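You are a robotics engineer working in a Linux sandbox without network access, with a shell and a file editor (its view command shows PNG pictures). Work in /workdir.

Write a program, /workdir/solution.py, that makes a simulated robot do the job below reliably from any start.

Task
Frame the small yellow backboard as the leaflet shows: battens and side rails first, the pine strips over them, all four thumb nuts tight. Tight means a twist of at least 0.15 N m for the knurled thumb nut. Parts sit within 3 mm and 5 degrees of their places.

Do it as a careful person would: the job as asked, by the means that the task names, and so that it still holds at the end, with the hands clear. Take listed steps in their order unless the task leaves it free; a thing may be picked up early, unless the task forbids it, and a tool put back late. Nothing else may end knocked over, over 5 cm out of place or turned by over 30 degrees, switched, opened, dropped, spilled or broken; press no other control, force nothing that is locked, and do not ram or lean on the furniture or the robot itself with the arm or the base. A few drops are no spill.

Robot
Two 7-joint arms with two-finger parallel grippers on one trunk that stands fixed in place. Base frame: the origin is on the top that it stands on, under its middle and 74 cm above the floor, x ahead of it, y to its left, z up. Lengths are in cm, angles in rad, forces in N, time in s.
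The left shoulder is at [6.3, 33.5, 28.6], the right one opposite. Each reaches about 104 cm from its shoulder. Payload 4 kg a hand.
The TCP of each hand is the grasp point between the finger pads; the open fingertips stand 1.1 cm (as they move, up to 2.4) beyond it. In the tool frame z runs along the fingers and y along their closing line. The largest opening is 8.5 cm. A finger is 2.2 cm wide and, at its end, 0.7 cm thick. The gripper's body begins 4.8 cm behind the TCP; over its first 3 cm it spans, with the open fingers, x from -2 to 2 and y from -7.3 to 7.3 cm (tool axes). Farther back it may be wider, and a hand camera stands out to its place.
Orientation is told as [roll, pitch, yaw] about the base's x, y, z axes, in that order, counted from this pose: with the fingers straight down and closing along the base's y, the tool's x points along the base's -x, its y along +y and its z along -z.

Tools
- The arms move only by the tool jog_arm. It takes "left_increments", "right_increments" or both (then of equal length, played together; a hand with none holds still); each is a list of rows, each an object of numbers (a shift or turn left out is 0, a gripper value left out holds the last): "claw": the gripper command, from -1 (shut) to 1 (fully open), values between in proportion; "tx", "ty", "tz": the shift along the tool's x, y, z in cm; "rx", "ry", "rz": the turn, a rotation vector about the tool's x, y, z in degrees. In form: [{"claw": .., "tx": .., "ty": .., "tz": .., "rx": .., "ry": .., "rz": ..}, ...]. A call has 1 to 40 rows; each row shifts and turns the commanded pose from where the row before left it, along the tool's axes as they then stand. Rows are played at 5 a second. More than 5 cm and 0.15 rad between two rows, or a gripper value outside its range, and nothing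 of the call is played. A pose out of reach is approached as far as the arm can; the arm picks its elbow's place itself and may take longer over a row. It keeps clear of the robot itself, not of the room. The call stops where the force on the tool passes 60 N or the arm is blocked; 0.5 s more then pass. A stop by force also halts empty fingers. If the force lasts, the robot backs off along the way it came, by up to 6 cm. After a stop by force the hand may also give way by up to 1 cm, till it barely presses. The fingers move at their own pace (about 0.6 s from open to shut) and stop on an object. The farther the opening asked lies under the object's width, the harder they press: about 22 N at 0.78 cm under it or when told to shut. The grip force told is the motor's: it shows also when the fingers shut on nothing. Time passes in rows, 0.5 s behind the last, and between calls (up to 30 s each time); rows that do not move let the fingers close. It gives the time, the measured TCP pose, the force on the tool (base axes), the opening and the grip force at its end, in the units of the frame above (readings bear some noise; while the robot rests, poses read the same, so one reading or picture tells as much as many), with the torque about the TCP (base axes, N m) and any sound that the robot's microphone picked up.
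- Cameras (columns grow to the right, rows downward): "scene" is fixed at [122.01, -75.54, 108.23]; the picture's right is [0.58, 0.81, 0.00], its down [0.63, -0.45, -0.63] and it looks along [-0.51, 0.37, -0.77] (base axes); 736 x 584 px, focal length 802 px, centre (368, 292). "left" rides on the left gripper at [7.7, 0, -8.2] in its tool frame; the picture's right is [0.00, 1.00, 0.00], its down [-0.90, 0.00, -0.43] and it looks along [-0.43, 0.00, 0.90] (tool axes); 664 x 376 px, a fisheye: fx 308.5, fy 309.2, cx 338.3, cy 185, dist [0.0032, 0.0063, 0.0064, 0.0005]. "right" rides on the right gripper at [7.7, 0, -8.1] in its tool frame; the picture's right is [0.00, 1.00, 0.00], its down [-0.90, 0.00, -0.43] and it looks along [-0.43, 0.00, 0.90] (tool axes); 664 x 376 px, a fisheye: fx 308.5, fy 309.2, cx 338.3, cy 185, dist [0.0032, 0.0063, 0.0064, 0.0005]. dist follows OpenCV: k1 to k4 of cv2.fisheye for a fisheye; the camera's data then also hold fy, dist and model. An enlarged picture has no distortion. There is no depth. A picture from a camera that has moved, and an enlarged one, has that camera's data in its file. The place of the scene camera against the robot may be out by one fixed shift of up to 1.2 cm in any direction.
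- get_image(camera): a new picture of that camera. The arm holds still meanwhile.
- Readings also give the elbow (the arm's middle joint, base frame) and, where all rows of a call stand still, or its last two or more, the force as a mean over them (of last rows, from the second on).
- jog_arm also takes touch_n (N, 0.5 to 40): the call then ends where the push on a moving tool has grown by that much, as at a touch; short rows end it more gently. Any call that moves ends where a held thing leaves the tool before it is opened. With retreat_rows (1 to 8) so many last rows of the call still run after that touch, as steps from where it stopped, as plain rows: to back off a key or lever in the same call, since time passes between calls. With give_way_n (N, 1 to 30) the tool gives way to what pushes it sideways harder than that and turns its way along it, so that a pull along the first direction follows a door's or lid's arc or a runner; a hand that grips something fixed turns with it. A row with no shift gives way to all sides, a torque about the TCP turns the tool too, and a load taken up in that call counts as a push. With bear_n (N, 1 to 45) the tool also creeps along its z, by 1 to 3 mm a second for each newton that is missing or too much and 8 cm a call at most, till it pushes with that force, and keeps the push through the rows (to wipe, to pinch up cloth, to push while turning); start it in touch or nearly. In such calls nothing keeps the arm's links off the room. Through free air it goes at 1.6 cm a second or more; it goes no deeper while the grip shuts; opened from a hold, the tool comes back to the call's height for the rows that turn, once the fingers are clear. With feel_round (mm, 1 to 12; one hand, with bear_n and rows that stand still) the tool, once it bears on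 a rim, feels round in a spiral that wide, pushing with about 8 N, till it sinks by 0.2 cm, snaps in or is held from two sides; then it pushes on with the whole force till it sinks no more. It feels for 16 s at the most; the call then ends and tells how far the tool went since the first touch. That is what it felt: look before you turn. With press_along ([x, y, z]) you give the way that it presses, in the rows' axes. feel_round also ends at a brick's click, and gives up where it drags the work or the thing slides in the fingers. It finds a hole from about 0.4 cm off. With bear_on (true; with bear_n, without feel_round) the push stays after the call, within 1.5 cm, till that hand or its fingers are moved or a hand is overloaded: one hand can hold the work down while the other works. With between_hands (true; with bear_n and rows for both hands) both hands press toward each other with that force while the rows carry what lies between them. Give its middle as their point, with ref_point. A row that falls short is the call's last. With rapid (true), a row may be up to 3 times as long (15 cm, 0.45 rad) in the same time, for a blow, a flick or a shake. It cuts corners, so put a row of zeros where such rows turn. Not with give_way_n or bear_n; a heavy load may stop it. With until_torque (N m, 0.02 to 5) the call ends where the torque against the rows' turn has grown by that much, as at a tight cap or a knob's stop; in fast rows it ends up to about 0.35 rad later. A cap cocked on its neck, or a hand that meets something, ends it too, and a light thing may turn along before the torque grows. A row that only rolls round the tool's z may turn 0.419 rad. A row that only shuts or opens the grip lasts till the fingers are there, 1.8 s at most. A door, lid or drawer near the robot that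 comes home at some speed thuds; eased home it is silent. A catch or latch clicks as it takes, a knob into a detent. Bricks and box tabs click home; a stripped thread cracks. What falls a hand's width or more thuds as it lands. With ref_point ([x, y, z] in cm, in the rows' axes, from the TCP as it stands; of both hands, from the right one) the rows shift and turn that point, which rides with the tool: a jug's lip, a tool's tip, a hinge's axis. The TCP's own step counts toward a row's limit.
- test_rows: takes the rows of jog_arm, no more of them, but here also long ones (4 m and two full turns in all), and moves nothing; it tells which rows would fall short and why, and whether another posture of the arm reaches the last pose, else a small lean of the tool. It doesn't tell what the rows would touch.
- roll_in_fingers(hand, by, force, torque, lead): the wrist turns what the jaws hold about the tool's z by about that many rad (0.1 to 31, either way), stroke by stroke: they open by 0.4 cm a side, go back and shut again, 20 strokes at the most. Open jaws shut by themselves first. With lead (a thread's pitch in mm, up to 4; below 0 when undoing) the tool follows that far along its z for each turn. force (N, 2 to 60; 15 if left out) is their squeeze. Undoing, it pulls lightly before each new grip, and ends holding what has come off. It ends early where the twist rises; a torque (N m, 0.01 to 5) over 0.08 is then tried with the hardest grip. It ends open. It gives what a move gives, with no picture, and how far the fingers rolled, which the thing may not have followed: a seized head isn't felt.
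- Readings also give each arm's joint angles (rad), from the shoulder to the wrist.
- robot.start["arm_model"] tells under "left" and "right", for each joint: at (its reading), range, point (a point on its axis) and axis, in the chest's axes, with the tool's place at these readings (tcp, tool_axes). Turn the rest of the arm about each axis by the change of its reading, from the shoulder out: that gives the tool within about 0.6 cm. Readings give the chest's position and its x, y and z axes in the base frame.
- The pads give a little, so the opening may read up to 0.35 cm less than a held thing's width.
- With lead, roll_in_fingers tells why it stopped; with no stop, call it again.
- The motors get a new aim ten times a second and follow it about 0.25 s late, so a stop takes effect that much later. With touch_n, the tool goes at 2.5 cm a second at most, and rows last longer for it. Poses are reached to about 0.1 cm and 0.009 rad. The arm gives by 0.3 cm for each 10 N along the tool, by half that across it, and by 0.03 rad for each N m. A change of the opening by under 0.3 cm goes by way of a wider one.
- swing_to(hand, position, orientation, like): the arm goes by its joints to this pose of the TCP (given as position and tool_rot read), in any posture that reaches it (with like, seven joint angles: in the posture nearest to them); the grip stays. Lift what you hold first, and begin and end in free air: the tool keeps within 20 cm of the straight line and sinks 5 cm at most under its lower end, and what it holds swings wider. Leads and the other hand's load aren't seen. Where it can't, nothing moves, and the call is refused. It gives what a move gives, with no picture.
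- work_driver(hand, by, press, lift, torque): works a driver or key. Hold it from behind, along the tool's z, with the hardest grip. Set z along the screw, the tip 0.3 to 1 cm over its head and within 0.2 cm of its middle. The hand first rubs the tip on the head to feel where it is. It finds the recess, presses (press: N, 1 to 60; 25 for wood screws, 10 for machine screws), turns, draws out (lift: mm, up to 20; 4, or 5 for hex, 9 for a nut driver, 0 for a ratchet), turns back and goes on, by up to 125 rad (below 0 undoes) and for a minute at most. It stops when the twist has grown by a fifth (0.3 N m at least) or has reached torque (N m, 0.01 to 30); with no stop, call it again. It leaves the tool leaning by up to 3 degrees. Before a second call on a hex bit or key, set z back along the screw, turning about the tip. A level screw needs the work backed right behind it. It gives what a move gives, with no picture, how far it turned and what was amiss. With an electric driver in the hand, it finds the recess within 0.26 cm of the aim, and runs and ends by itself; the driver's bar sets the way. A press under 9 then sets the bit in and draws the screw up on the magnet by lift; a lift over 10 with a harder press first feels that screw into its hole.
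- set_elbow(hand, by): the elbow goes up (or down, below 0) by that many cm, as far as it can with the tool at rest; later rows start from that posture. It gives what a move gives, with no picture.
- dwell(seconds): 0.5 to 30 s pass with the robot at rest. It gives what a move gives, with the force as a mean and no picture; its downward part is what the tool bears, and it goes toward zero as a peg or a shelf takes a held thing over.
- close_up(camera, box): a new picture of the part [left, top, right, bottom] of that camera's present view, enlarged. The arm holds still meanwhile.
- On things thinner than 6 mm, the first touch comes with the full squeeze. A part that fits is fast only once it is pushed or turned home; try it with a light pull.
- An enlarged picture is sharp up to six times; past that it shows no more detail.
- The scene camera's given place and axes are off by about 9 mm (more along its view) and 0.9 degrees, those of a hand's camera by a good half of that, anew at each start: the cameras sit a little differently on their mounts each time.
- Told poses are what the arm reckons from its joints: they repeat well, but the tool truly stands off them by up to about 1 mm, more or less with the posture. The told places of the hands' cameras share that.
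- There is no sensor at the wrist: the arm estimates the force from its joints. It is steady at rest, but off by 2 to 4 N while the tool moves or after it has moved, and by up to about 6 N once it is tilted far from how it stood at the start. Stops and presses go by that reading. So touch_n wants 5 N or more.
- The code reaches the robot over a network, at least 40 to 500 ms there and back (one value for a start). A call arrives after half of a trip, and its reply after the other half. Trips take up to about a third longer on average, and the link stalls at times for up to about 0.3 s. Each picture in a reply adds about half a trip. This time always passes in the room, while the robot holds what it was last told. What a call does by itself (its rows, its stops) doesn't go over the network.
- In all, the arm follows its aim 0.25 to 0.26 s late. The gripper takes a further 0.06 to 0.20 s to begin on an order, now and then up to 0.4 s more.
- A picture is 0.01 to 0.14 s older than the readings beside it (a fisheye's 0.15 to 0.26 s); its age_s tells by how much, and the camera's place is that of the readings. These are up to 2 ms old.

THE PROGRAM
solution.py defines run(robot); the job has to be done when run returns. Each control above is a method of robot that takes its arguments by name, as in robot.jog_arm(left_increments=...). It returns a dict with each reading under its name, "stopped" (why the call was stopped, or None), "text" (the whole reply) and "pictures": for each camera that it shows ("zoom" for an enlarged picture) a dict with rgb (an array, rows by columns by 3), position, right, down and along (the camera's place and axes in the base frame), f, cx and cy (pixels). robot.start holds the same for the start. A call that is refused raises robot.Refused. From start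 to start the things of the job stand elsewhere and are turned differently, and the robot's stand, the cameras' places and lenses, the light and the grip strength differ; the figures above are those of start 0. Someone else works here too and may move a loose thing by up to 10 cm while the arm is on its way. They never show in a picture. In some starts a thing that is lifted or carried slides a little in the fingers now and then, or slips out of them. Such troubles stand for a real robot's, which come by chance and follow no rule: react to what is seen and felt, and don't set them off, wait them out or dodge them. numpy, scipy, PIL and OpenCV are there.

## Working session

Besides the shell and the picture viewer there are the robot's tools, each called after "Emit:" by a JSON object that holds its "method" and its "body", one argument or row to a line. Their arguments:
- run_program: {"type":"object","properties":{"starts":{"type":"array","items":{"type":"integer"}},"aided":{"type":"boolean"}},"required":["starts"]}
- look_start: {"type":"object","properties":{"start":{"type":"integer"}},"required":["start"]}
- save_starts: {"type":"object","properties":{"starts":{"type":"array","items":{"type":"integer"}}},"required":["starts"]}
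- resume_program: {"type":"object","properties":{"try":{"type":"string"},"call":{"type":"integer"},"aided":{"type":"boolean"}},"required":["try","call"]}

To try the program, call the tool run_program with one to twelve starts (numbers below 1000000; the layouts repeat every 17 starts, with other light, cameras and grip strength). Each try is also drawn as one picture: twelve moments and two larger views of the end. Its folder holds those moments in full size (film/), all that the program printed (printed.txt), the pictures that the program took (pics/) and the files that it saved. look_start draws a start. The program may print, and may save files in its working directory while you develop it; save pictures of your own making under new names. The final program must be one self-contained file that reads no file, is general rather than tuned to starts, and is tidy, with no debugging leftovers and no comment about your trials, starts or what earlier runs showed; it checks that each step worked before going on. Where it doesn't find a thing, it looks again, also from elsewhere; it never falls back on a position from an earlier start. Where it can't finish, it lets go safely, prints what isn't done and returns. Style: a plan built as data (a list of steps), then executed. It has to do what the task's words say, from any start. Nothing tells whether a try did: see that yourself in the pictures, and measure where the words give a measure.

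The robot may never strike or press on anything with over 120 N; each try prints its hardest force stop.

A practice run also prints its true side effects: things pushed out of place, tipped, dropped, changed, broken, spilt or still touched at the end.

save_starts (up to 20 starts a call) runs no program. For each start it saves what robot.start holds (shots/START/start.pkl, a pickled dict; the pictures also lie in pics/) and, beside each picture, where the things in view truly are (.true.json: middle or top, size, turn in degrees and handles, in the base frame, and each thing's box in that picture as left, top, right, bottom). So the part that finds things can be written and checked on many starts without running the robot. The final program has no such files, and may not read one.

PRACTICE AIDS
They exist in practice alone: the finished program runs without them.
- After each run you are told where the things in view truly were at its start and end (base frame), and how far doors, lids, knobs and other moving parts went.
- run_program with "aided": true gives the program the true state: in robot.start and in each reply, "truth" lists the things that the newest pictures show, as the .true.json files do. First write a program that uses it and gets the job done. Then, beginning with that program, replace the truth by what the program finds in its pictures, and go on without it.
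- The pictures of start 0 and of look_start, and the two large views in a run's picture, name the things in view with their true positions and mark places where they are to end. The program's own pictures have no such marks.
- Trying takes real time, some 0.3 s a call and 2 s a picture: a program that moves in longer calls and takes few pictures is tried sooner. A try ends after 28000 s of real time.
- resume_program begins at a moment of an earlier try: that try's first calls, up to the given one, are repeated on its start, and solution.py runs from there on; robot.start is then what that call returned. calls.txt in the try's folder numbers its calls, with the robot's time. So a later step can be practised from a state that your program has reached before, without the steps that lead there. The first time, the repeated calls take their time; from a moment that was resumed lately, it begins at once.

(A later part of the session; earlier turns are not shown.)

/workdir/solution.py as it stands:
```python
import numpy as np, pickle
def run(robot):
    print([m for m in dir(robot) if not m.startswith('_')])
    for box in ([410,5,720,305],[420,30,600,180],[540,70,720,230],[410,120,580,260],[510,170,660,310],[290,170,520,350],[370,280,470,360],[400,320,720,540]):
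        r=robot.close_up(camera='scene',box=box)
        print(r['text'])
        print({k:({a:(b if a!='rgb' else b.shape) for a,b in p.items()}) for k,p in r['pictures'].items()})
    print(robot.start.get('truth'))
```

View /workdir/dev/m0.png

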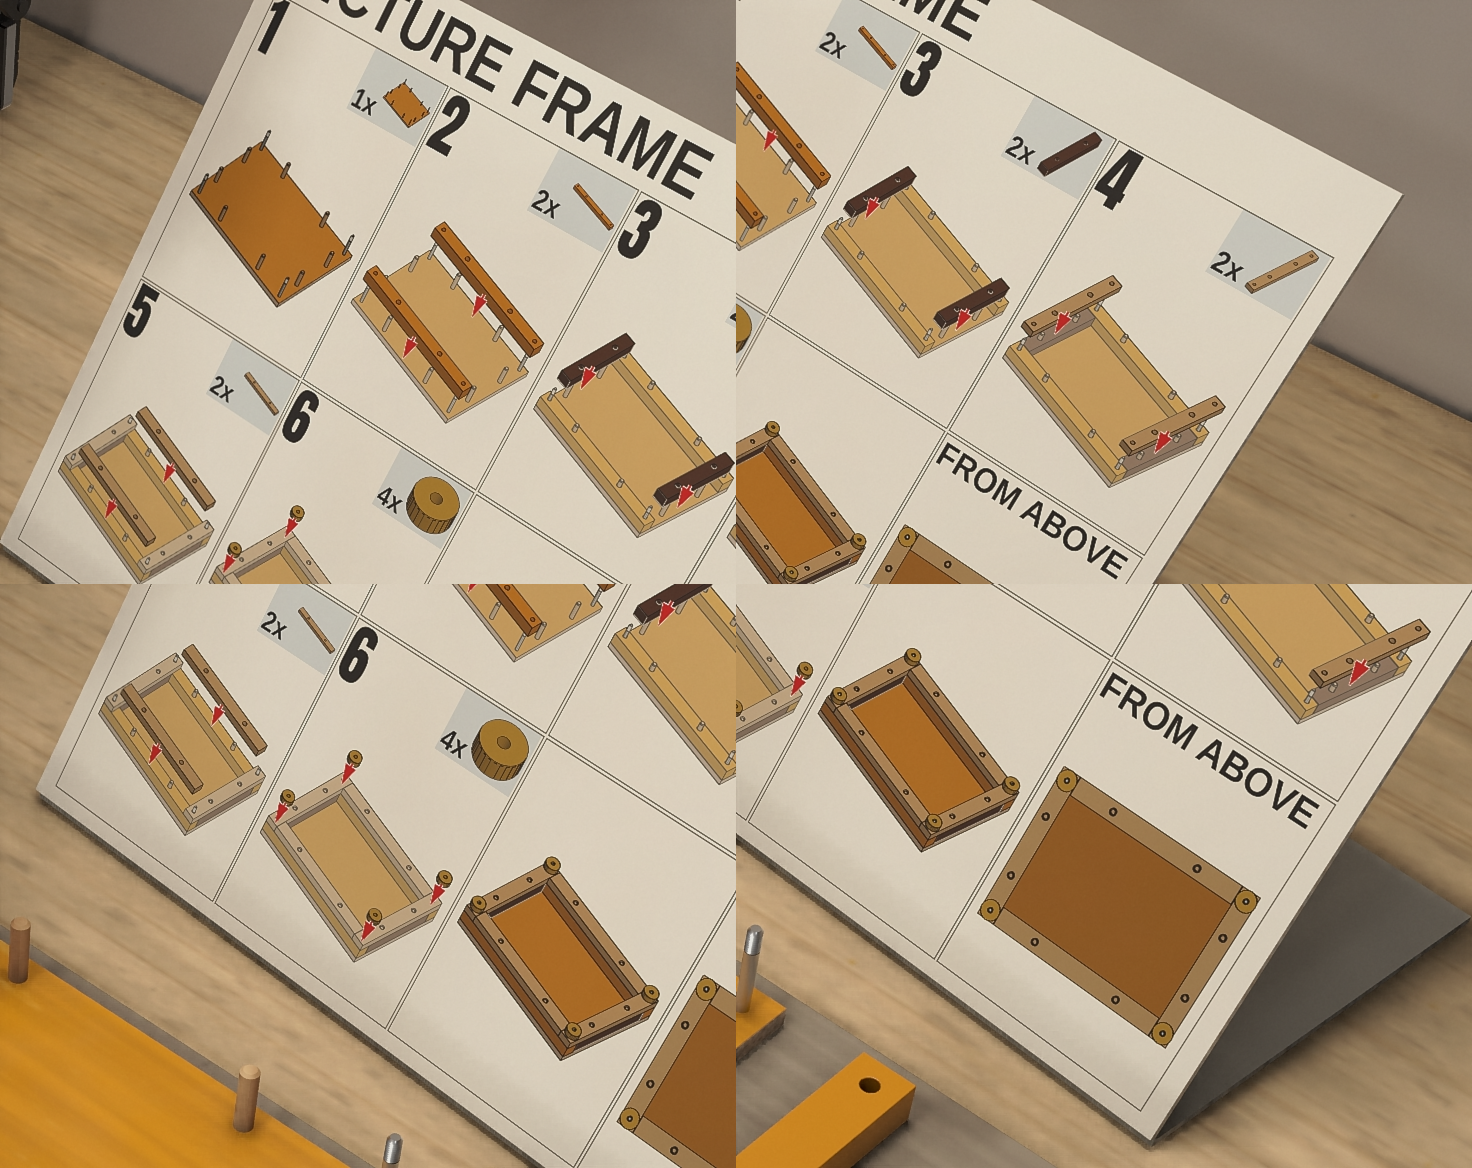

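View /workdir/dev/m1.png

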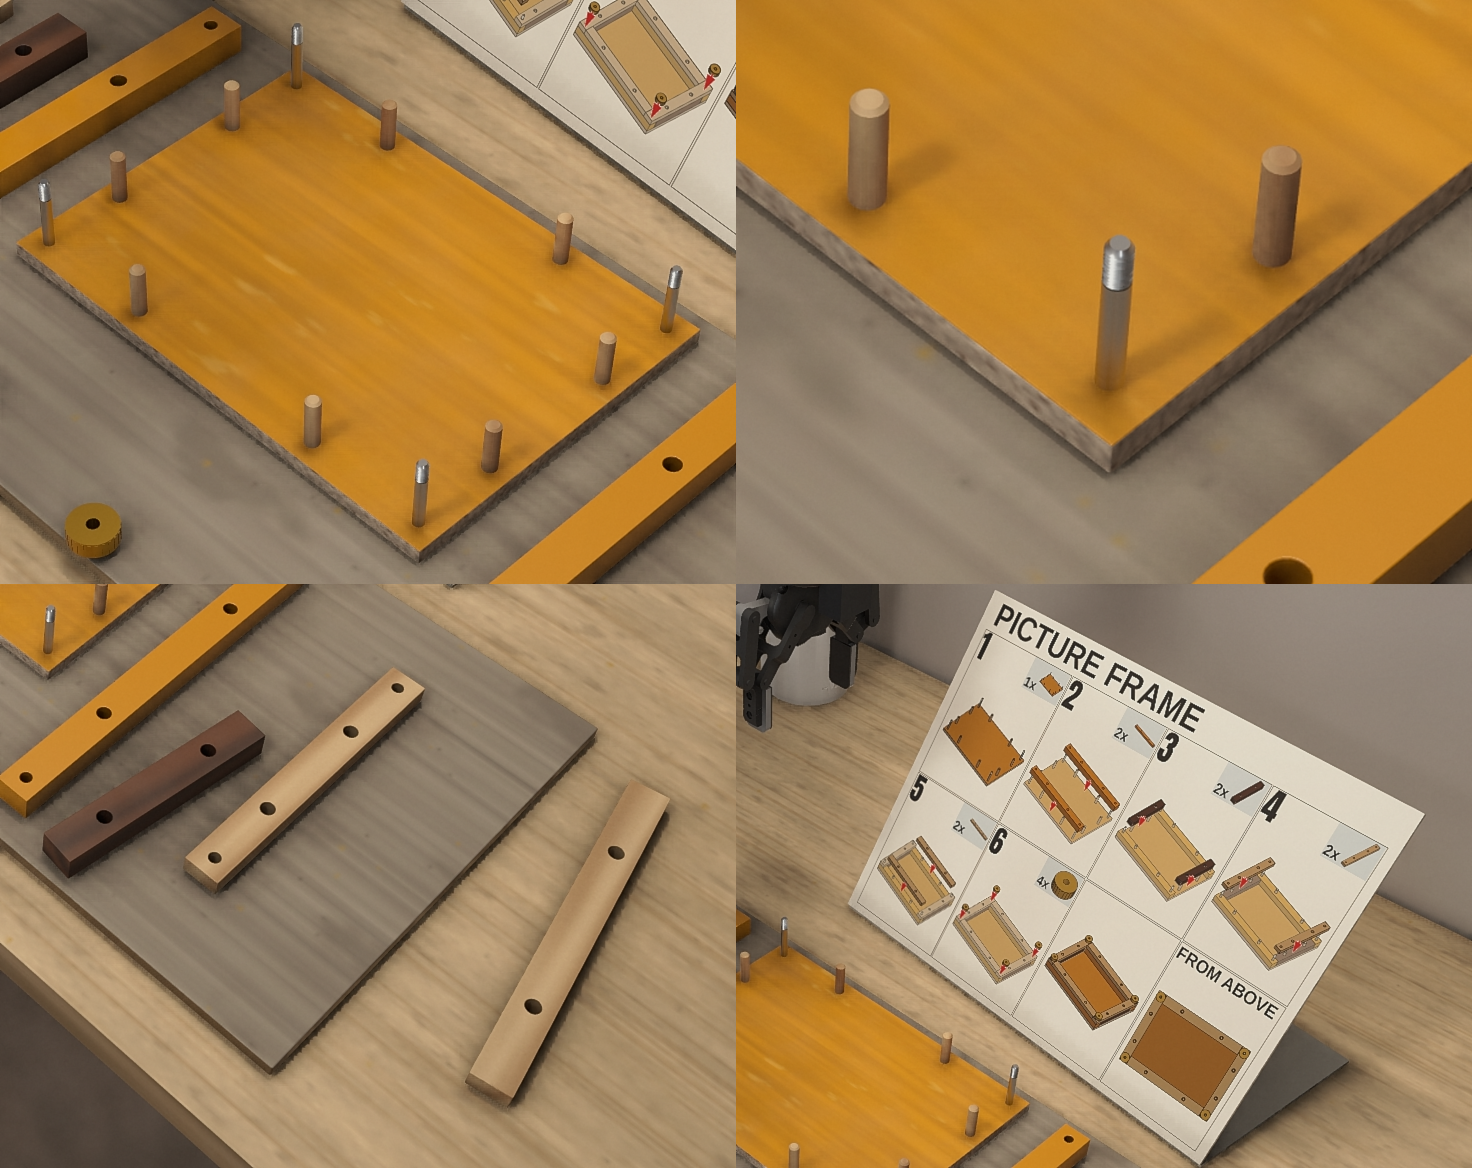

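```bash
cd /workdir
cat > dev/lib0.py <<'EOF'
import numpy as np, pickle, time, cv2
from scipy.spatial.transform import Rotation as Rot
R0=np.diag([-1.,1,-1])
def pose(r,h):
    return np.array(r[h+'_position'],float), Rot.from_euler('xyz',r[h+'_tool_rot']).as_matrix()@R0
def Rz(d): return Rot.from_euler('z',d,degrees=True).as_matrix()
def Ry(d): return Rot.from_euler('y',d,degrees=True).as_matrix()
def Rx(d): return Rot.from_euler('x',d,degrees=True).as_matrix()
def rows(p0,Ra,p1,Rb,step=3.0,turn=0.12,claw=None):
    rv=Rot.from_matrix(Ra.T@Rb).as_rotvec(); d=np.array(p1)-p0
    n=int(max(1,np.ceil(np.linalg.norm(d)/step),np.ceil(np.linalg.norm(rv)/turn)))
    out=[];R=Ra
    for i in range(n):
        t=R.T@d/n; w=np.degrees(rv/n)
        row=dict(tx=float(t[0]),ty=float(t[1]),tz=float(t[2]),rx=float(w[0]),ry=float(w[1]),rz=float(w[2]))
        if claw is not None: row['claw']=claw
        out.append(row); R=R@Rot.from_rotvec(rv/n).as_matrix()
    return out
class B:
    def __init__(s,robot): s.robot=robot; s.r=dict(robot.start); s.log=[]
    def call(s,name,**k):
        t=time.time(); r=getattr(s.robot,name)(**k); s.r.update({a:b for a,b in r.items()}); s.last=r
        if r.get('stopped'): print('STOPPED',name,r['stopped'])
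        return r
    def move(s,h,p,R,step=3.0,turn=0.12,claw=None,**k):
        p0,Ra=pose(s.r,h); rr=rows(p0,Ra,p,R,step,turn,claw)
        for i in range(0,len(rr),40):
            r=s.call('jog_arm',**{h+'_increments':rr[i:i+40]},**k)
        p1,R1=pose(s.r,h)
        print('move',h,np.round(p,2),'err',np.round(p1-p,2),np.round(np.degrees(Rot.from_matrix(R1@R.T).as_rotvec()),2),'q',s.r[h+'_joint angles'],'F',s.r[h+'_ft_force'],'t',s.r['time_s'],list(r.get('pictures',{})))
        return r
    def pic(s,cam,box=None,tag=''):
        r=s.call('get_image',camera=cam) if box is None else s.call('close_up',camera=cam,box=[float(b) for b in box])
        p=list(r['pictures'].values())[0]
        s.log.append(dict(cam=cam,tag=tag,box=box,pic=p,state={k:v for k,v in s.r.items() if k not in('pictures','text','arm_model')}))
        return p
    def save(s): pickle.dump(s.log,open('log.pkl','wb'))
EOF
cat dev/lib0.py > solution.py; cat >> solution.py <<'EOF'
def run(robot):
    b=B(robot)
    r=b.move('left',[35,15,38],R0); print(r['text']); print(r.keys())
    b.move('right',[52,-14,22],R0); r=b.call('get_image',camera='right'); print(r['text'],r.keys())
    b.pic('right')
    b.move('right',[52,-14,22],R0)
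    b.move('right',[52,-14,22],R0)
    b.move('right',[52,-12.5,14],R0); b.pic('right')
    p=b.pic('right',[232,100,432,250]); print({k:v for k,v in p.items() if k!='rgb'},p['rgb'].shape,b.last['text'])
    p=b.pic('right',[20,20,220,170]); print({k:v for k,v in p.items() if k!='rgb'},p['rgb'].shape,b.last['text'])
    p=b.pic('right',[0,0,664,376]); print({k:v for k,v in p.items() if k!='rgb'},p['rgb'].shape,b.last['text'])
    for yaw in (90,180,):
        b.move('right',[52,-12.5,18],Rz(-yaw)@R0); b.pic('right')
    b.move('right',[52,-12.5,18],Rz(-90)@R0)
    b.move('right',[52,-12.5,18],R0)
    b.move('right',[52,-12.5,18],Rz(90)@R0); b.pic('right')
    p0,Ra=pose(b.r,'right')
    for tgt in ([76.5,-17,2.5],[82,-17,2.5],[33,-17,2.5],[27.5,-17,2.5],[22,-17,2.5],[16,-17,2.5],[10,-15,2.5]):
        t=Ra.T@(np.array(tgt)-p0)
        r=robot.test_rows(right_increments=[dict(tx=t[0],ty=t[1],tz=t[2])]); print(tgt,r['text'],[k for k in r])
    p0,Ra=pose(b.r,'left')
    for yaw in (-90,0,90):
      for tgt in ([33,-17,2.5],[22,-17,2.5],[16,-17,2.5],[10,-15,2.5],[7.6,-17.7,2.5]):
        t=Ra.T@(np.array(tgt)-p0)
        r=robot.test_rows(left_increments=[dict(tx=t[0],ty=t[1],tz=0,rz=-yaw),dict(tz=t[2])]); print('left',yaw,tgt,r['text'])
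    b.save()
EOF
```

```text
(no output)
```

Emit:
{"method": "run_program", "body": {
  "starts": [1]
}}

```text
start 1: the program ran to its end; ended at 24 s after 41 calls; force stops 0; side effects: none; picture: runs/003_start1/film.png
truly, at the start (base frame, cm): small yellow backboard middle [52.0, -12.5, 3.4], turned 0.0 degrees; yellow frame batten middle [33.0, -17.0, 1.8], turned 90.0 degrees; yellow frame batten middle [71.0, -17.0, 1.8], turned 90.0 degrees; brown side rail middle [27.3, -22.1, 1.8], turned -79.0 degrees; brown side rail middle [76.5, -17.0, 1.8], turned 90.0 degrees; short pine cover strip middle [22.0, -17.0, 1.5], turned 90.0 degrees; short pine cover strip middle [82.0, -17.0, 1.5], turned 90.0 degrees; long pine cover strip middle [16.5, -17.0, 1.5], turned 90.0 degrees; long pine cover strip middle [87.5, -17.0, 1.5], turned 90.0 degrees; knurled thumb nut middle [43.4, -25.6, 1.5], turned 73.0 degrees; knurled thumb nut middle [46.8, -31.9, 1.5], turned -175.0 degrees; knurled thumb nut middle [57.6, -35.3, 0.6], turned 59.0 degrees; knurled thumb nut middle [57.8, -28.1, 1.5], turned 79.0 degrees; picture frame leaflet middle [57.0, 12.2, 13.3], turned 3.0 degrees; frame work board middle [52.0, -17.0, 0.5], turned 0.0 degrees
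truly, at the end (base frame, cm): small yellow backboard middle [52.0, -12.5, 3.4], turned 0.0 degrees; yellow frame batten middle [33.0, -17.0, 1.8], turned 90.0 degrees; yellow frame batten middle [71.0, -17.0, 1.8], turned 90.0 degrees; brown side rail middle [27.3, -22.1, 1.8], turned -79.0 degrees; brown side rail middle [76.5, -17.0, 1.8], turned 90.0 degrees; short pine cover strip middle [22.0, -17.0, 1.5], turned 90.0 degrees; short pine cover strip middle [82.0, -17.0, 1.5], turned 90.0 degrees; long pine cover strip middle [16.5, -17.0, 1.5], turned 90.0 degrees; long pine cover strip middle [87.5, -17.0, 1.5], turned 90.0 degrees; knurled thumb nut middle [43.4, -25.6, 1.5], turned 73.0 degrees; knurled thumb nut middle [46.8, -31.9, 1.5], turned -175.0 degrees; knurled thumb nut middle [57.6, -35.3, 0.6], turned 59.0 degrees; knurled thumb nut middle [57.8, -28.1, 1.5], turned 79.0 degrees; frame work board middle [52.0, -17.0, 0.5], turned 0.0 degrees; picture frame leaflet middle [57.0, 12.2, 13.3], turned 3.0 degrees
rm; short by 24.6 cm and 0.0 rad; no clear posture reaches the last pose from here; it does with the tool turned by [-0.192, 0.192, 0.0] rad about the base axes)
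left 0 [22, -17, 2.5] left hand would fall short: row 1, 2 (row 1: the arm would meet the other arm; short by 28.9 cm and 0.0 rad; no clear posture reaches the last pose from here; it does with the tool turned by [-0.367, 0.367, 0.0] rad about the base axes)
left 0 [16, -17, 2.5] left hand would fall short: row 1, 2 (row 1: the arm would meet the other arm; short by 31.7 cm and 0.0 rad; no clear posture reaches the last pose from here; it does with the tool turned by [-0.192, -0.192, 0.0] rad about the base axes)
left 0 [10, -15, 2.5] left hand would fall short: row 1, 2 (row 1: the arm would meet the other arm; short by 33.2 cm and 0.0 rad; no clear posture reaches the last pose from here; it does with the tool turned by [-0.262, 0.0, 0.0] rad about the base axes)
left 0 [7.6, -17.7, 2.5] left hand would fall short: row 1, 2 (row 1: the arm would meet the other arm; short by 36.9 cm and 0.0 rad; no clear posture reaches the last pose from here; it does with the tool turned by [-0.262, 0.0, 0.0] rad about the base axes)
left 90 [33, -17, 2.5] left hand would fall short: row 1, 2 (row 1: the arm would meet the other arm; short by 25.9 cm and 1.274 rad; no clear posture reaches the last pose from here; it does with the tool turned by [-0.262, 0.0, 0.0] rad about the base axes)
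left 90 [22, -17, 2.5] left hand would fall short: row 1, 2 (row 1: the arm would meet the other arm; short by 28.6 cm and 1.309 rad; no clear posture reaches the last pose from here; it does with the tool turned by [0.0, 0.262, 0.0] rad about the base axes)
left 90 [16, -17, 2.5] left hand would fall short: row 1, 2 (row 1: the arm would meet the other arm; short by 31.1 cm and 1.326 rad; no clear posture reaches the last pose from here; it does with the tool turned by [-0.262, 0.0, 0.0] rad about the base axes)
left 90 [10, -15, 2.5] left hand would fall short: row 1, 2 (row 1: the arm would meet the other arm; short by 32.8 cm and 1.326 rad; no clear posture reaches the last pose from here; it does with the tool turned by [0.0, -0.262, 0.0] rad about the base axes)
left 90 [7.6, -17.7, 2.5] left hand would fall short: row 1, 2 (row 1: the arm would meet the other arm; short by 36.5 cm and 1.344 rad; no clear posture reaches the last pose from here; it does with the tool turned by [0.0, -0.262, 0.0] rad about the base axes)
```

```bash
cd /workdir; d=$(ls -d runs/* | tail -1); ls $d $d/pics; cat $d/printed.txt
```

```text
runs/003_start1:
calls.txt
film
film.png
log.pkl
pics
printed.txt
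solution.py

runs/003_start1/pics:
000_left.json
000_left.png
000_right.json
000_right.png
000_scene.json
000_scene.png
004_right.json
004_right.png
005_right.json
005_right.png
009_right.json
009_right.png
010_zoom.json
010_zoom.png
011_zoom.json
011_zoom.png
012_zoom.json
012_zoom.png
015_right.json
015_right.png
017_right.json
017_right.png
022_right.json
022_right.png
move left [35 15 38] err [-0.07 -0.03  0.03] [-0.11 -0.23 -0.  ] q [0.222, 0.077, -0.363, 1.55, 0.028, 1.517, 2.557] F [0.6, 0.3, 1.5] t 2.5 []
time_s: 2.5
left_position: [34.93, 14.97, 38.03]
left_tool_rot: [-0.002, -0.004, 0.0]
left_ft_force: [0.6, 0.3, 1.5]
left_moment: [0.04, -0.03, 0.16]
left_opening: 8.53
left_grasp_force: 0.1
left_joint angles: [0.222, 0.077, -0.363, 1.55, 0.028, 1.517, 2.557]
left_elbow: [9.01, 32.88, 70.6]
right_position: [47.66, -45.04, 31.31]
right_tool_rot: [0.0, 0.0, 0.0]
right_ft_force: [-0.1, -0.2, 0.4]
right_moment: [0.05, -0.08, 0.1]
right_opening: 8.53
right_grasp_force: 0.0
right_joint angles: [0.433, 0.431, 1.089, 1.501, -0.382, 1.44, -2.473]
right_elbow: [22.79, -26.18, 66.6]
left joints allow a turn about the tool's z of: [0.524, -5.585]
chest position: [-0.01, 0.01, 28.58]
chest axes: [[1.0, 0.0001, 0.0], [-0.0001, 1.0, 0.0], [0.0, 0.0, 1.0]]
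dict_keys(['stopped', 'text', 'time_s', 'left_position', 'left_tool_rot', 'left_ft_force', 'left_moment', 'left_opening', 'left_grasp_force', 'left_joint angles', 'left_elbow', 'right_position', 'right_tool_rot', 'right_ft_force', 'right_moment', 'right_opening', 'right_grasp_force', 'right_joint angles', 'right_elbow', "left joints allow a turn about the tool's z of", 'chest position', 'chest axes', 'pictures'])
move right [ 52 -14  22] err [-0.06  0.01 -0.02] [-0.29  0.    0.  ] q [1.014, 0.716, 1.127, 1.48, -0.646, 1.356, -2.99] F [1.6, 0.3, 0.1] t 5.3 []
taken dict_keys(['stopped', 'text', 'taken', 'pictures'])
move right [ 52 -14  22] err [-0.02 -0.09 -0.02] [-0.11  0.    0.  ] q [1.009, 0.714, 1.124, 1.48, -0.648, 1.354, -2.985] F [0.8, -0.4, 0.2] t 6.8 []
move right [ 52 -14  22] err [ 0.05  0.01 -0.03] [ 0.4  -0.29  0.  ] q [1.009, 0.71, 1.122, 1.487, -0.653, 1.347, -2.981] F [0.3, -0.3, -0.1] t 7.7 []
move right [ 52.  -12.5  14. ] err [-0.07  0.02  0.05] [-0.06  0.17  0.  ] q [1.004, 0.817, 1.047, 1.576, -0.744, 1.196, -2.946] F [0.8, 0.4, 1.2] t 9.0 []
{'position': array([ 44.23, -12.47,  22.17]), 'right': array([ 1.e-04,  1.e+00, -7.e-04]), 'down': array([9.034e-01, 2.000e-04, 4.289e-01]), 'along': array([ 4.289e-01, -6.000e-04, -9.034e-01]), 'f': 962.6, 'cx': 354.2, 'cy': 366.5, 'age_s': 0.226} (664, 664, 3) 3.12 times; it has an f, cx and cy of its own
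{'position': array([ 44.23, -12.48,  22.17]), 'right': array([ 1.e-04,  1.e+00, -6.e-04]), 'down': array([9.034e-01, 2.000e-04, 4.289e-01]), 'along': array([ 4.289e-01, -7.000e-04, -9.034e-01]), 'f': 317.1, 'cx': 680.0, 'cy': 680.0, 'age_s': 0.239} (664, 664, 3) 1.03 times; it has an f, cx and cy of its own
{'position': array([ 44.23, -12.48,  22.18]), 'right': array([ 2.e-04,  1.e+00, -6.e-04]), 'down': array([9.034e-01, 1.000e-04, 4.289e-01]), 'along': array([ 4.289e-01, -7.000e-04, -9.034e-01]), 'f': 154.8, 'cx': 331.8, 'cy': 331.8, 'age_s': 0.239} (664, 664, 3) 0.50 times; it has an f, cx and cy of its own
move right [ 52.  -12.5  18. ] err [-0.19 -0.14 -2.71] [ 1.600e-01 -4.000e-02  6.158e+01] q [1.049, 1.468, 2.051, 1.574, -1.456, 2.051, -3.06] F [-0.3, 1.2, 0.8] t 12.3 []
move right [ 52.  -12.5  18. ] err [-0.24 -0.23 -2.73] [  0.17  -0.29 151.07] q [1.049, 1.466, 2.049, 1.578, -1.454, 2.049, -3.065] F [0.1, 0.7, 0.7] t 13.5 []
move right [ 52.  -12.5  18. ] err [-0.27 -0.31 -2.74] [ 2.500e-01 -6.000e-02  6.107e+01] q [1.049, 1.466, 2.049, 1.58, -1.452, 2.049, -3.061] F [0.1, 0.6, 1.0] t 14.7 []
move right [ 52.  -12.5  18. ] err [-0.03 -0.07  0.04] [ 0.23 -0.06  0.  ] q [1.114, 1.192, 1.761, 1.532, -1.196, 1.763, -2.651] F [1.0, 1.1, 0.3] t 16.4 []
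move right [ 52.  -12.5  18. ] err [0.05 0.04 0.08] [0.11 0.   0.01] q [1.121, 1.038, 1.55, 1.527, -1.04, 1.576, -1.171] F [0.8, 1.1, 0.2] t 19.9 []
[76.5, -17, 2.5] every row is in reach ['stopped', 'text', 'every row is in reach', 'pictures']
[82, -17, 2.5] right hand would fall short: row 1 (row 1: joint 4 at its end (1 is at the shoulder); short by 5.0 cm and 0.0 rad; no clear posture reaches the last pose from here; it does with the tool turned by [0.0, -0.524, 0.0] rad about the base axes) ['stopped', 'text', 'right hand would fall short', 'pictures']
[33, -17, 2.5] every row is in reach ['stopped', 'text', 'every row is in reach', 'pictures']
[27.5, -17, 2.5] every row is in reach ['stopped', 'text', 'every row is in reach', 'pictures']
[22, -17, 2.5] right hand would fall short: row 1 (row 1: joint 4 at its end (1 is at the shoulder); short by 2.5 cm and 0.0 rad; no clear posture reaches the last pose from here; it does with the tool turned by [-0.192, -0.192, 0.0] rad about the base axes) ['stopped', 'text', 'right hand would fall short', 'pictures']
[16, -17, 2.5] right hand would fall short: row 1 (row 1: joint 4, 7 at its end (1 is at the shoulder); short by 6.1 cm and 0.0 rad; no clear posture reaches the last pose from here; it does with the tool turned by [-0.262, 0.0, 0.0] rad about the base axes) ['stopped', 'text', 'right hand would fall short', 'pictures']
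[10, -15, 2.5] right hand would fall short: row 1 (row 1: joint 4 at its end (1 is at the shoulder); short by 9.8 cm and 0.0 rad; no clear posture reaches the last pose from here; it does with the tool turned by [-0.192, -0.192, 0.0] rad about the base axes) ['stopped', 'text', 'right hand would fall short', 'pictures']
left -90 [33, -17, 2.5] left hand would fall short: row 1, 2 (row 1: the arm would meet the other arm; short by 26.3 cm and 1.292 rad; no clear posture reaches the last pose from here; it does with the tool turned by [0.0, 0.262, 0.0] rad about the base axes)
left -90 [22, -17, 2.5] left hand would fall short: row 1, 2 (row 1: the arm would meet the other arm; short by 29.1 cm and 1.326 rad; no clear posture reaches the last pose from here; it does with the tool turned by [0.0, 0.524, 0.0] rad about the base axes)
left -90 [16, -17, 2.5] left hand would fall short: row 1, 2 (row 1: the arm would meet the other arm; short by 31.8 cm and 1.344 rad; no clear posture reaches the last pose from here; it does with the tool turned by [0.0, 0.524, 0.0] rad about the base axes)
left -90 [10, -15, 2.5] left hand would fall short: row 1, 2 (row 1: the arm would meet the other arm; short by 33.4 cm and 1.344 rad; no clear posture reaches the last pose from here; it does with the tool turned by [0.192, -0.192, 0.0] rad about the base axes)
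left -90 [7.6, -17.7, 2.5] left hand would fall short: row 1, 2 (row 1: the arm would meet the other arm; short by 36.9 cm and 1.361 rad; no clear posture reaches the last pose from here; it does with the tool turned by [0.192, -0.192, 0.0] rad about the base axes)
left 0 [33, -17, 2.5] left hand would fall short: row 1, 2 (row 1: the arm would meet the other arm; short by 24.6 cm and 0.0 rad; no clear posture reaches the last pose from here; it does with the tool turned by [-0.192, 0.192, 0.0] rad about the base axes)
left 0 [22, -17, 2.5] left hand would fall short: row 1, 2 (row 1: the arm would meet the other arm; short by 28.9 cm and 0.0 rad; no clear posture reaches the last pose from here; it does with the tool turned by [-0.367, 0.367, 0.0] rad about the base axes)
left 0 [16, -17, 2.5] left hand would fall short: row 1, 2 (row 1: the arm would meet the other arm; short by 31.7 cm and 0.0 rad; no clear posture reaches the last pose from here; it does with the tool turned by [-0.192, -0.192, 0.0] rad about the base axes)
left 0 [10, -15, 2.5] left hand would fall short: row 1, 2 (row 1: the arm would meet the other arm; short by 33.2 cm and 0.0 rad; no clear posture reaches the last pose from here; it does with the tool turned by [-0.262, 0.0, 0.0] rad about the base axes)
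left 0 [7.6, -17.7, 2.5] left hand would fall short: row 1, 2 (row 1: the arm would meet the other arm; short by 36.9 cm and 0.0 rad; no clear posture reaches the last pose from here; it does with the tool turned by [-0.262, 0.0, 0.0] rad about the base axes)
left 90 [33, -17, 2.5] left hand would fall short: row 1, 2 (row 1: the arm would meet the other arm; short by 25.9 cm and 1.274 rad; no clear posture reaches the last pose from here; it does with the tool turned by [-0.262, 0.0, 0.0] rad about the base axes)
left 90 [22, -17, 2.5] left hand would fall short: row 1, 2 (row 1: the arm would meet the other arm; short by 28.6 cm and 1.309 rad; no clear posture reaches the last pose from here; it does with the tool turned by [0.0, 0.262, 0.0] rad about the base axes)
left 90 [16, -17, 2.5] left hand would fall short: row 1, 2 (row 1: the arm would meet the other arm; short by 31.1 cm and 1.326 rad; no clear posture reaches the last pose from here; it does with the tool turned by [-0.262, 0.0, 0.0] rad about the base axes)
left 90 [10, -15, 2.5] left hand would fall short: row 1, 2 (row 1: the arm would meet the other arm; short by 32.8 cm and 1.326 rad; no clear posture reaches the last pose from here; it does with the tool turned by [0.0, -0.262, 0.0] rad about the base axes)
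left 90 [7.6, -17.7, 2.5] left hand would fall short: row 1, 2 (row 1: the arm would meet the other arm; short by 36.5 cm and 1.344 rad; no clear posture reaches the last pose from here; it does with the tool turned by [0.0, -0.262, 0.0] rad about the base axes)
```

```bash
cd /workdir; cat > dev/mont.py <<'EOF'
import sys
from PIL import Image
def mont(files,out,cols=2,scale=1.0):
    ims=[Image.open(f).convert('RGB') if isinstance(f,str) else Image.fromarray(f) for f in files]
    ims=[i.resize((int(i.width*scale),int(i.height*scale)),Image.LANCZOS) for i in ims]
    rows=[ims[i:i+cols] for i in range(0,len(ims),cols)]
    W=max(sum(i.width for i in r) for r in rows);H=sum(max(i.height for i in r) for r in rows)
    M=Image.new('RGB',(W,H));y=0
    for r in rows:
        x=0
        for i in r: M.paste(i,(x,y));x+=i.width
        y+=max(i.height for i in r)
    M.save(out)
if __name__=='__main__':
    mont(sys.argv[4:],sys.argv[1],int(sys.argv[2]),float(sys.argv[3]))
EOF
d=runs/003_start1/pics; python3 dev/mont.py dev/m0.png 2 1 $d/004_right.png $d/009_right.png $d/010_zoom.png $d/011_zoom.png; cat runs/003_start1/calls.txt | head -20 | cut -c1-200
```

```text
1 2.5 s jog_arm
2 5.3 s jog_arm
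3 5.5 s get_image
4 5.8 s get_image
5 6.8 s jog_arm
6 7.7 s jog_arm
7 9.0 s jog_arm
8 9.2 s get_image
9 9.5 s close_up
10 9.8 s close_up
11 10.1 s close_up
12 12.3 s jog_arm
13 12.5 s get_image
14 13.5 s jog_arm
15 13.7 s get_image
16 14.7 s jog_arm
17 16.4 s jog_arm
18 19.9 s jog_arm
19 20.1 s get_image
20 20.4 s test_rows
```

View /workdir/dev/m0.png

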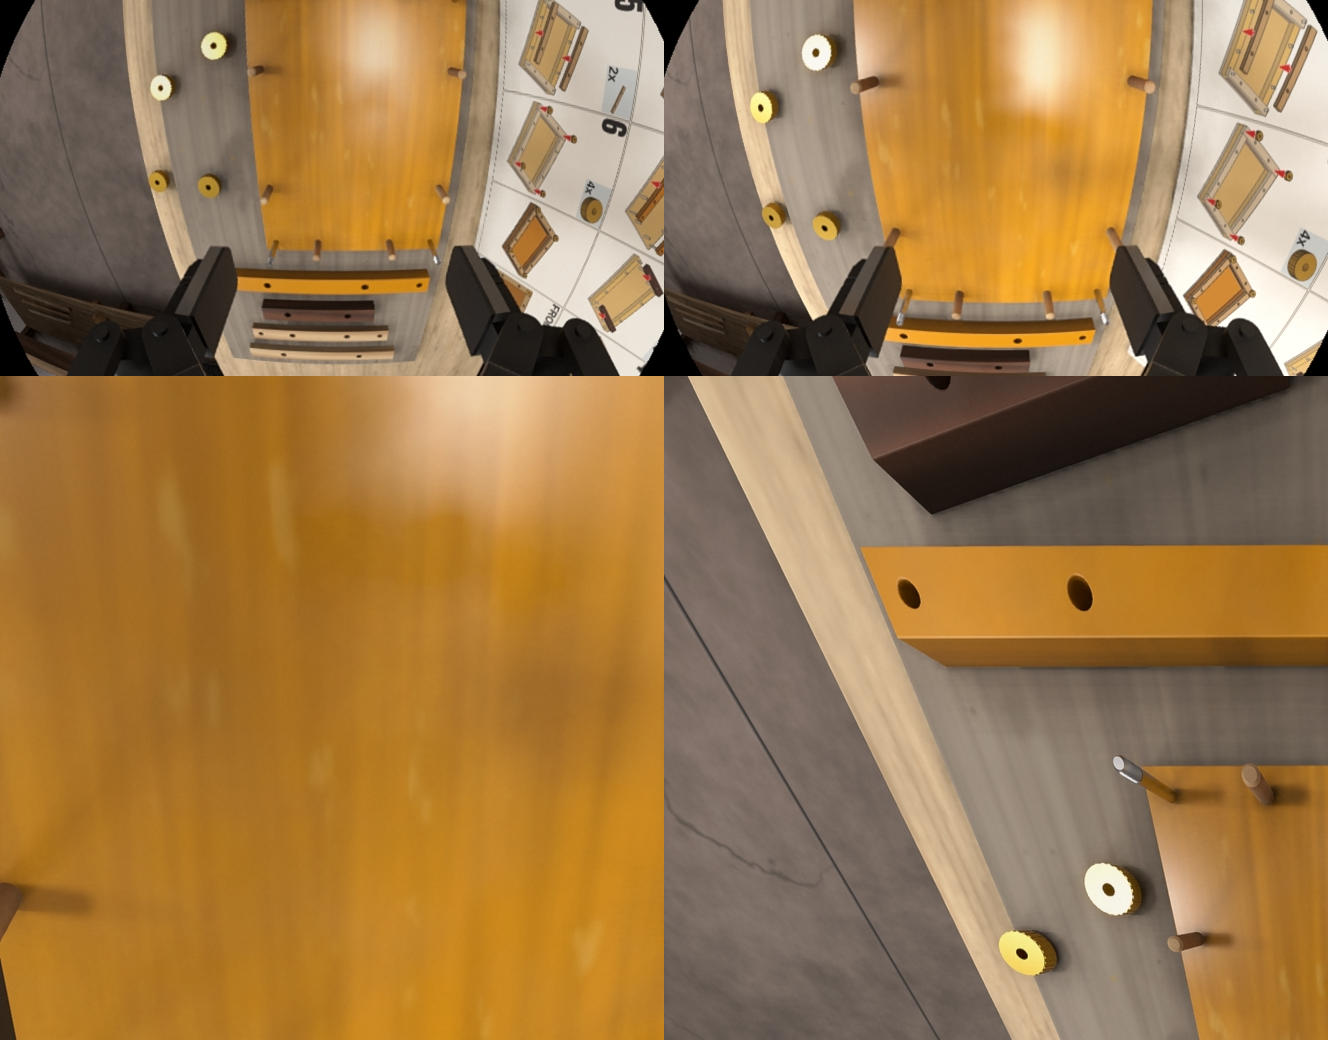

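```bash
cd /workdir; cat > dev/lib0.py <<'EOF'
import numpy as np, pickle, time, cv2
from scipy.spatial.transform import Rotation as Rot
R0=np.diag([-1.,1,-1])
OUT=open('out.txt','w')
def P(*a): print(*a,file=OUT,flush=True)
def pose(r,h):
    return np.array(r[h+'_position'],float), Rot.from_euler('xyz',r[h+'_tool_rot']).as_matrix()@R0
def Rz(d): return Rot.from_euler('z',d,degrees=True).as_matrix()
def Ry(d): return Rot.from_euler('y',d,degrees=True).as_matrix()
def Rx(d): return Rot.from_euler('x',d,degrees=True).as_matrix()
def rows(p0,Ra,p1,Rb,step=3.0,turn=0.12,claw=None):
    rv=Rot.from_matrix(Ra.T@Rb).as_rotvec(); d=np.array(p1)-p0
    n=int(max(1,np.ceil(np.linalg.norm(d)/step),np.ceil(np.linalg.norm(rv)/turn)))
    out=[];R=Ra
    for i in range(n):
        t=R.T@d/n; w=np.degrees(rv/n)
        row=dict(tx=float(t[0]),ty=float(t[1]),tz=float(t[2]),rx=float(w[0]),ry=float(w[1]),rz=float(w[2]))
        if claw is not None: row['claw']=claw
        out.append(row); R=R@Rot.from_rotvec(rv/n).as_matrix()
    return out
def fish(pc):
    pc=np.atleast_2d(pc); r=np.hypot(pc[:,0],pc[:,1])+1e-9; th=np.arctan2(r,pc[:,2])
    return np.c_[338.3+308.5*th*pc[:,0]/r,185+309.2*th*pc[:,1]/r]
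CAMR=np.array([[0,1,0],[-.903,0,-.43],[-.43,0,.903]]); CAMP=np.array([7.7,0,-8.2])
class B:
    def __init__(s,robot): s.robot=robot; s.r=dict(robot.start); s.log=[]
    def call(s,name,**k):
        t=time.time(); r=getattr(s.robot,name)(**k); s.r.update({a:b for a,b in r.items()}); s.last=r; s.dt=time.time()-t
        if r.get('stopped'): P('STOPPED',name,r['stopped'])
        return r
    def show(s,h,tag=''):
        r=s.r; P(tag,r[h+'_position'],r[h+'_tool_rot'],'F',r[h+'_ft_force'],'M',r[h+'_moment'],'open',r[h+'_opening'],r[h+'_grasp_force'],'t',r['time_s'],'real %.1f'%s.dt)
    def extra(s):
        P('   |',' | '.join(l for l in s.last['text'].split('\n') if not l.startswith(('left_','right_','chest','time_s'))))
    def jog(s,h,rr,tag='',**k):
        r=s.call('jog_arm',**{h+'_increments':rr},**k); s.show(h,tag); return r
    def move(s,h,p,R,step=3.0,turn=0.12,claw=None,**k):
        p0,Ra=pose(s.r,h); rr=rows(p0,Ra,p,R,step,turn,claw)
        for i in range(0,len(rr),40):
            r=s.call('jog_arm',**{h+'_increments':rr[i:i+40]},**k)
        p1,R1=pose(s.r,h)
        P('move',h,np.round(p,2),'err',np.round(p1-p,2),np.round(np.degrees(Rot.from_matrix(R1@R.T).as_rotvec()),2),'q',s.r[h+'_joint angles'],'F',s.r[h+'_ft_force'],'open',s.r[h+'_opening'],'t',s.r['time_s'],'real %.1f'%s.dt)
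        return r
    def pic(s,cam,box=None,tag=''):
        r=s.call('get_image',camera=cam) if box is None else s.call('close_up',camera=cam,box=[float(b) for b in box])
        p=list(r['pictures'].values())[0]
        s.log.append(dict(cam=cam,tag=tag,box=box,pic=p,state={k:v for k,v in s.r.items() if k not in('pictures','text','arm_model')}))
        return p
    def look(s,cam,c,rad,tag=''):
        c=np.array(c,float)
        if cam=='scene':
            p=s.robot.start['pictures']['scene'] if not hasattr(s,'scene') else s.scene
            q=np.array([p['right'],p['down'],p['along']])@(c-p['position']); u=p['cx']+p['f']*q[0]/q[2]; v=p['cy']+p['f']*q[1]/q[2]; r=p['f']*rad/q[2]
            return s.pic(cam,[u-r,v-r,u+r,v+r],tag)
        p,R=pose(s.r,cam); q=CAMR@(R.T@(c-p)-CAMP); u,v=fish(q)[0]; r=309*np.arctan(rad/np.linalg.norm(q))
        return s.pic(cam,[max(0,u-r),max(0,v-r),min(664,u+r),min(376,v+r)],tag)
    def save(s): pickle.dump(s.log,open('log.pkl','wb'))
EOF
cat dev/lib0.py > solution.py; cat >> solution.py <<'EOF'
def run(robot):
    b=B(robot); h='right'
    b.move('left',[35,35,38],R0)
    b.move(h,[52,-16,18],Rz(20)@R0)
    b.move(h,[52,-16,18],R0)
    for i in range(3): b.jog(h,[{}],'zero')
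    for i in range(6): b.jog(h,[dict(ty=0.05)],'y+.05')
    for i in range(4): b.jog(h,[dict(ty=-0.05)],'y-.05')
    for i in range(4): b.jog(h,[dict(tx=-0.02)],'x+.02')
    for i in range(5): b.jog(h,[dict(tz=0.2)]*5,'down1')
    for i in range(3): b.jog(h,[dict(tz=-1)],'up1')
    b.call('dwell',seconds=3); b.show(h,'dwell')
    for i in range(2): b.jog(h,[dict(tz=0.5)]*2,'down touch',touch_n=8)
    for i in range(3): b.jog(h,[dict(rz=0.1)],'rz.1')
    for yaw,p in ((0,[50,-12.5,22]),(60,[52,-12.5,20]),(120,[52,-12.5,20]),(180,[54,-12.5,22]),(250,[52,-12.5,22])):
        b.move(h,p,Rz(yaw)@R0); b.look(h,[52,-12.5,2],16,'board'); P('pic real',b.dt)
    b.move(h,[52,-12.5,20],Rz(150)@R0)
    b.move(h,[66,-14,9],Rz(60)@R0)
    b.look(h,[64.8,-21.3,4.5],2.5,'stud'); P('pic real',b.dt)
    b.look(h,[64.8,-17,3.5],2.5,'dowel')
    b.look(h,[71,-24,2.7],2.5,'hole')
    b.look(h,[59,-21.3,3.5],2.5,'dowel')
    b.look(h,[73,-17,2],16,'bars')
    b.move(h,[72,-20,20],Rz(0)@R0)
    b.look(h,[79,-17,2],16,'bars')
    b.move(h,[74,-22,20],Rz(70)@R0)
    b.look(h,[79,-17,2],16,'bars')
    b.move(h,[58,-28,8],Rz(70)@R0)
    b.look(h,[57.8,-28.1,2],2,'nut')
    b.look(h,[57.6,-35.3,1],2,'nut')
    b.save()
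EOF
```

```text
(no output)
```

Emit:
{"method": "run_program", "body": {
  "starts": [1]
}}

```text
start 1: the program ran to its end; ended at 74 s after 58 calls; force stops 0; side effects: none; picture: runs/004_start1/film.png
truly, at the start (base frame, cm): small yellow backboard middle [52.0, -12.5, 3.4], turned 0.0 degrees; yellow frame batten middle [33.0, -17.0, 1.8], turned 90.0 degrees; yellow frame batten middle [71.0, -17.0, 1.8], turned 90.0 degrees; brown side rail middle [27.3, -22.1, 1.8], turned -79.0 degrees; brown side rail middle [76.5, -17.0, 1.8], turned 90.0 degrees; short pine cover strip middle [22.0, -17.0, 1.5], turned 90.0 degrees; short pine cover strip middle [82.0, -17.0, 1.5], turned 90.0 degrees; long pine cover strip middle [16.5, -17.0, 1.5], turned 90.0 degrees; long pine cover strip middle [87.5, -17.0, 1.5], turned 90.0 degrees; knurled thumb nut middle [43.4, -25.6, 1.5], turned 73.0 degrees; knurled thumb nut middle [46.8, -31.9, 1.5], turned -175.0 degrees; knurled thumb nut middle [57.6, -35.3, 0.6], turned 59.0 degrees; knurled thumb nut middle [57.8, -28.1, 1.5], turned 79.0 degrees; picture frame leaflet middle [57.0, 12.2, 13.3], turned 3.0 degrees; frame work board middle [52.0, -17.0, 0.5], turned 0.0 degrees
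truly, at the end (base frame, cm): small yellow backboard middle [52.0, -12.5, 3.4], turned 0.0 degrees; yellow frame batten middle [33.0, -17.0, 1.8], turned 90.0 degrees; yellow frame batten middle [71.0, -17.0, 1.8], turned 90.0 degrees; brown side rail middle [27.3, -22.1, 1.8], turned -79.0 degrees; brown side rail middle [76.5, -17.0, 1.8], turned 90.0 degrees; short pine cover strip middle [22.0, -17.0, 1.5], turned 90.0 degrees; short pine cover strip middle [82.0, -17.0, 1.5], turned 90.0 degrees; long pine cover strip middle [16.5, -17.0, 1.5], turned 90.0 degrees; long pine cover strip middle [87.5, -17.0, 1.5], turned 90.0 degrees; knurled thumb nut middle [43.4, -25.6, 1.5], turned 73.0 degrees; knurled thumb nut middle [46.8, -31.9, 1.5], turned -175.0 degrees; knurled thumb nut middle [57.6, -35.3, 0.6], turned 59.0 degrees; knurled thumb nut middle [57.8, -28.1, 1.5], turned 79.0 degrees; frame work board middle [52.0, -17.0, 0.5], turned 0.0 degrees; picture frame leaflet middle [57.0, 12.2, 13.3], turned 3.0 degrees
```

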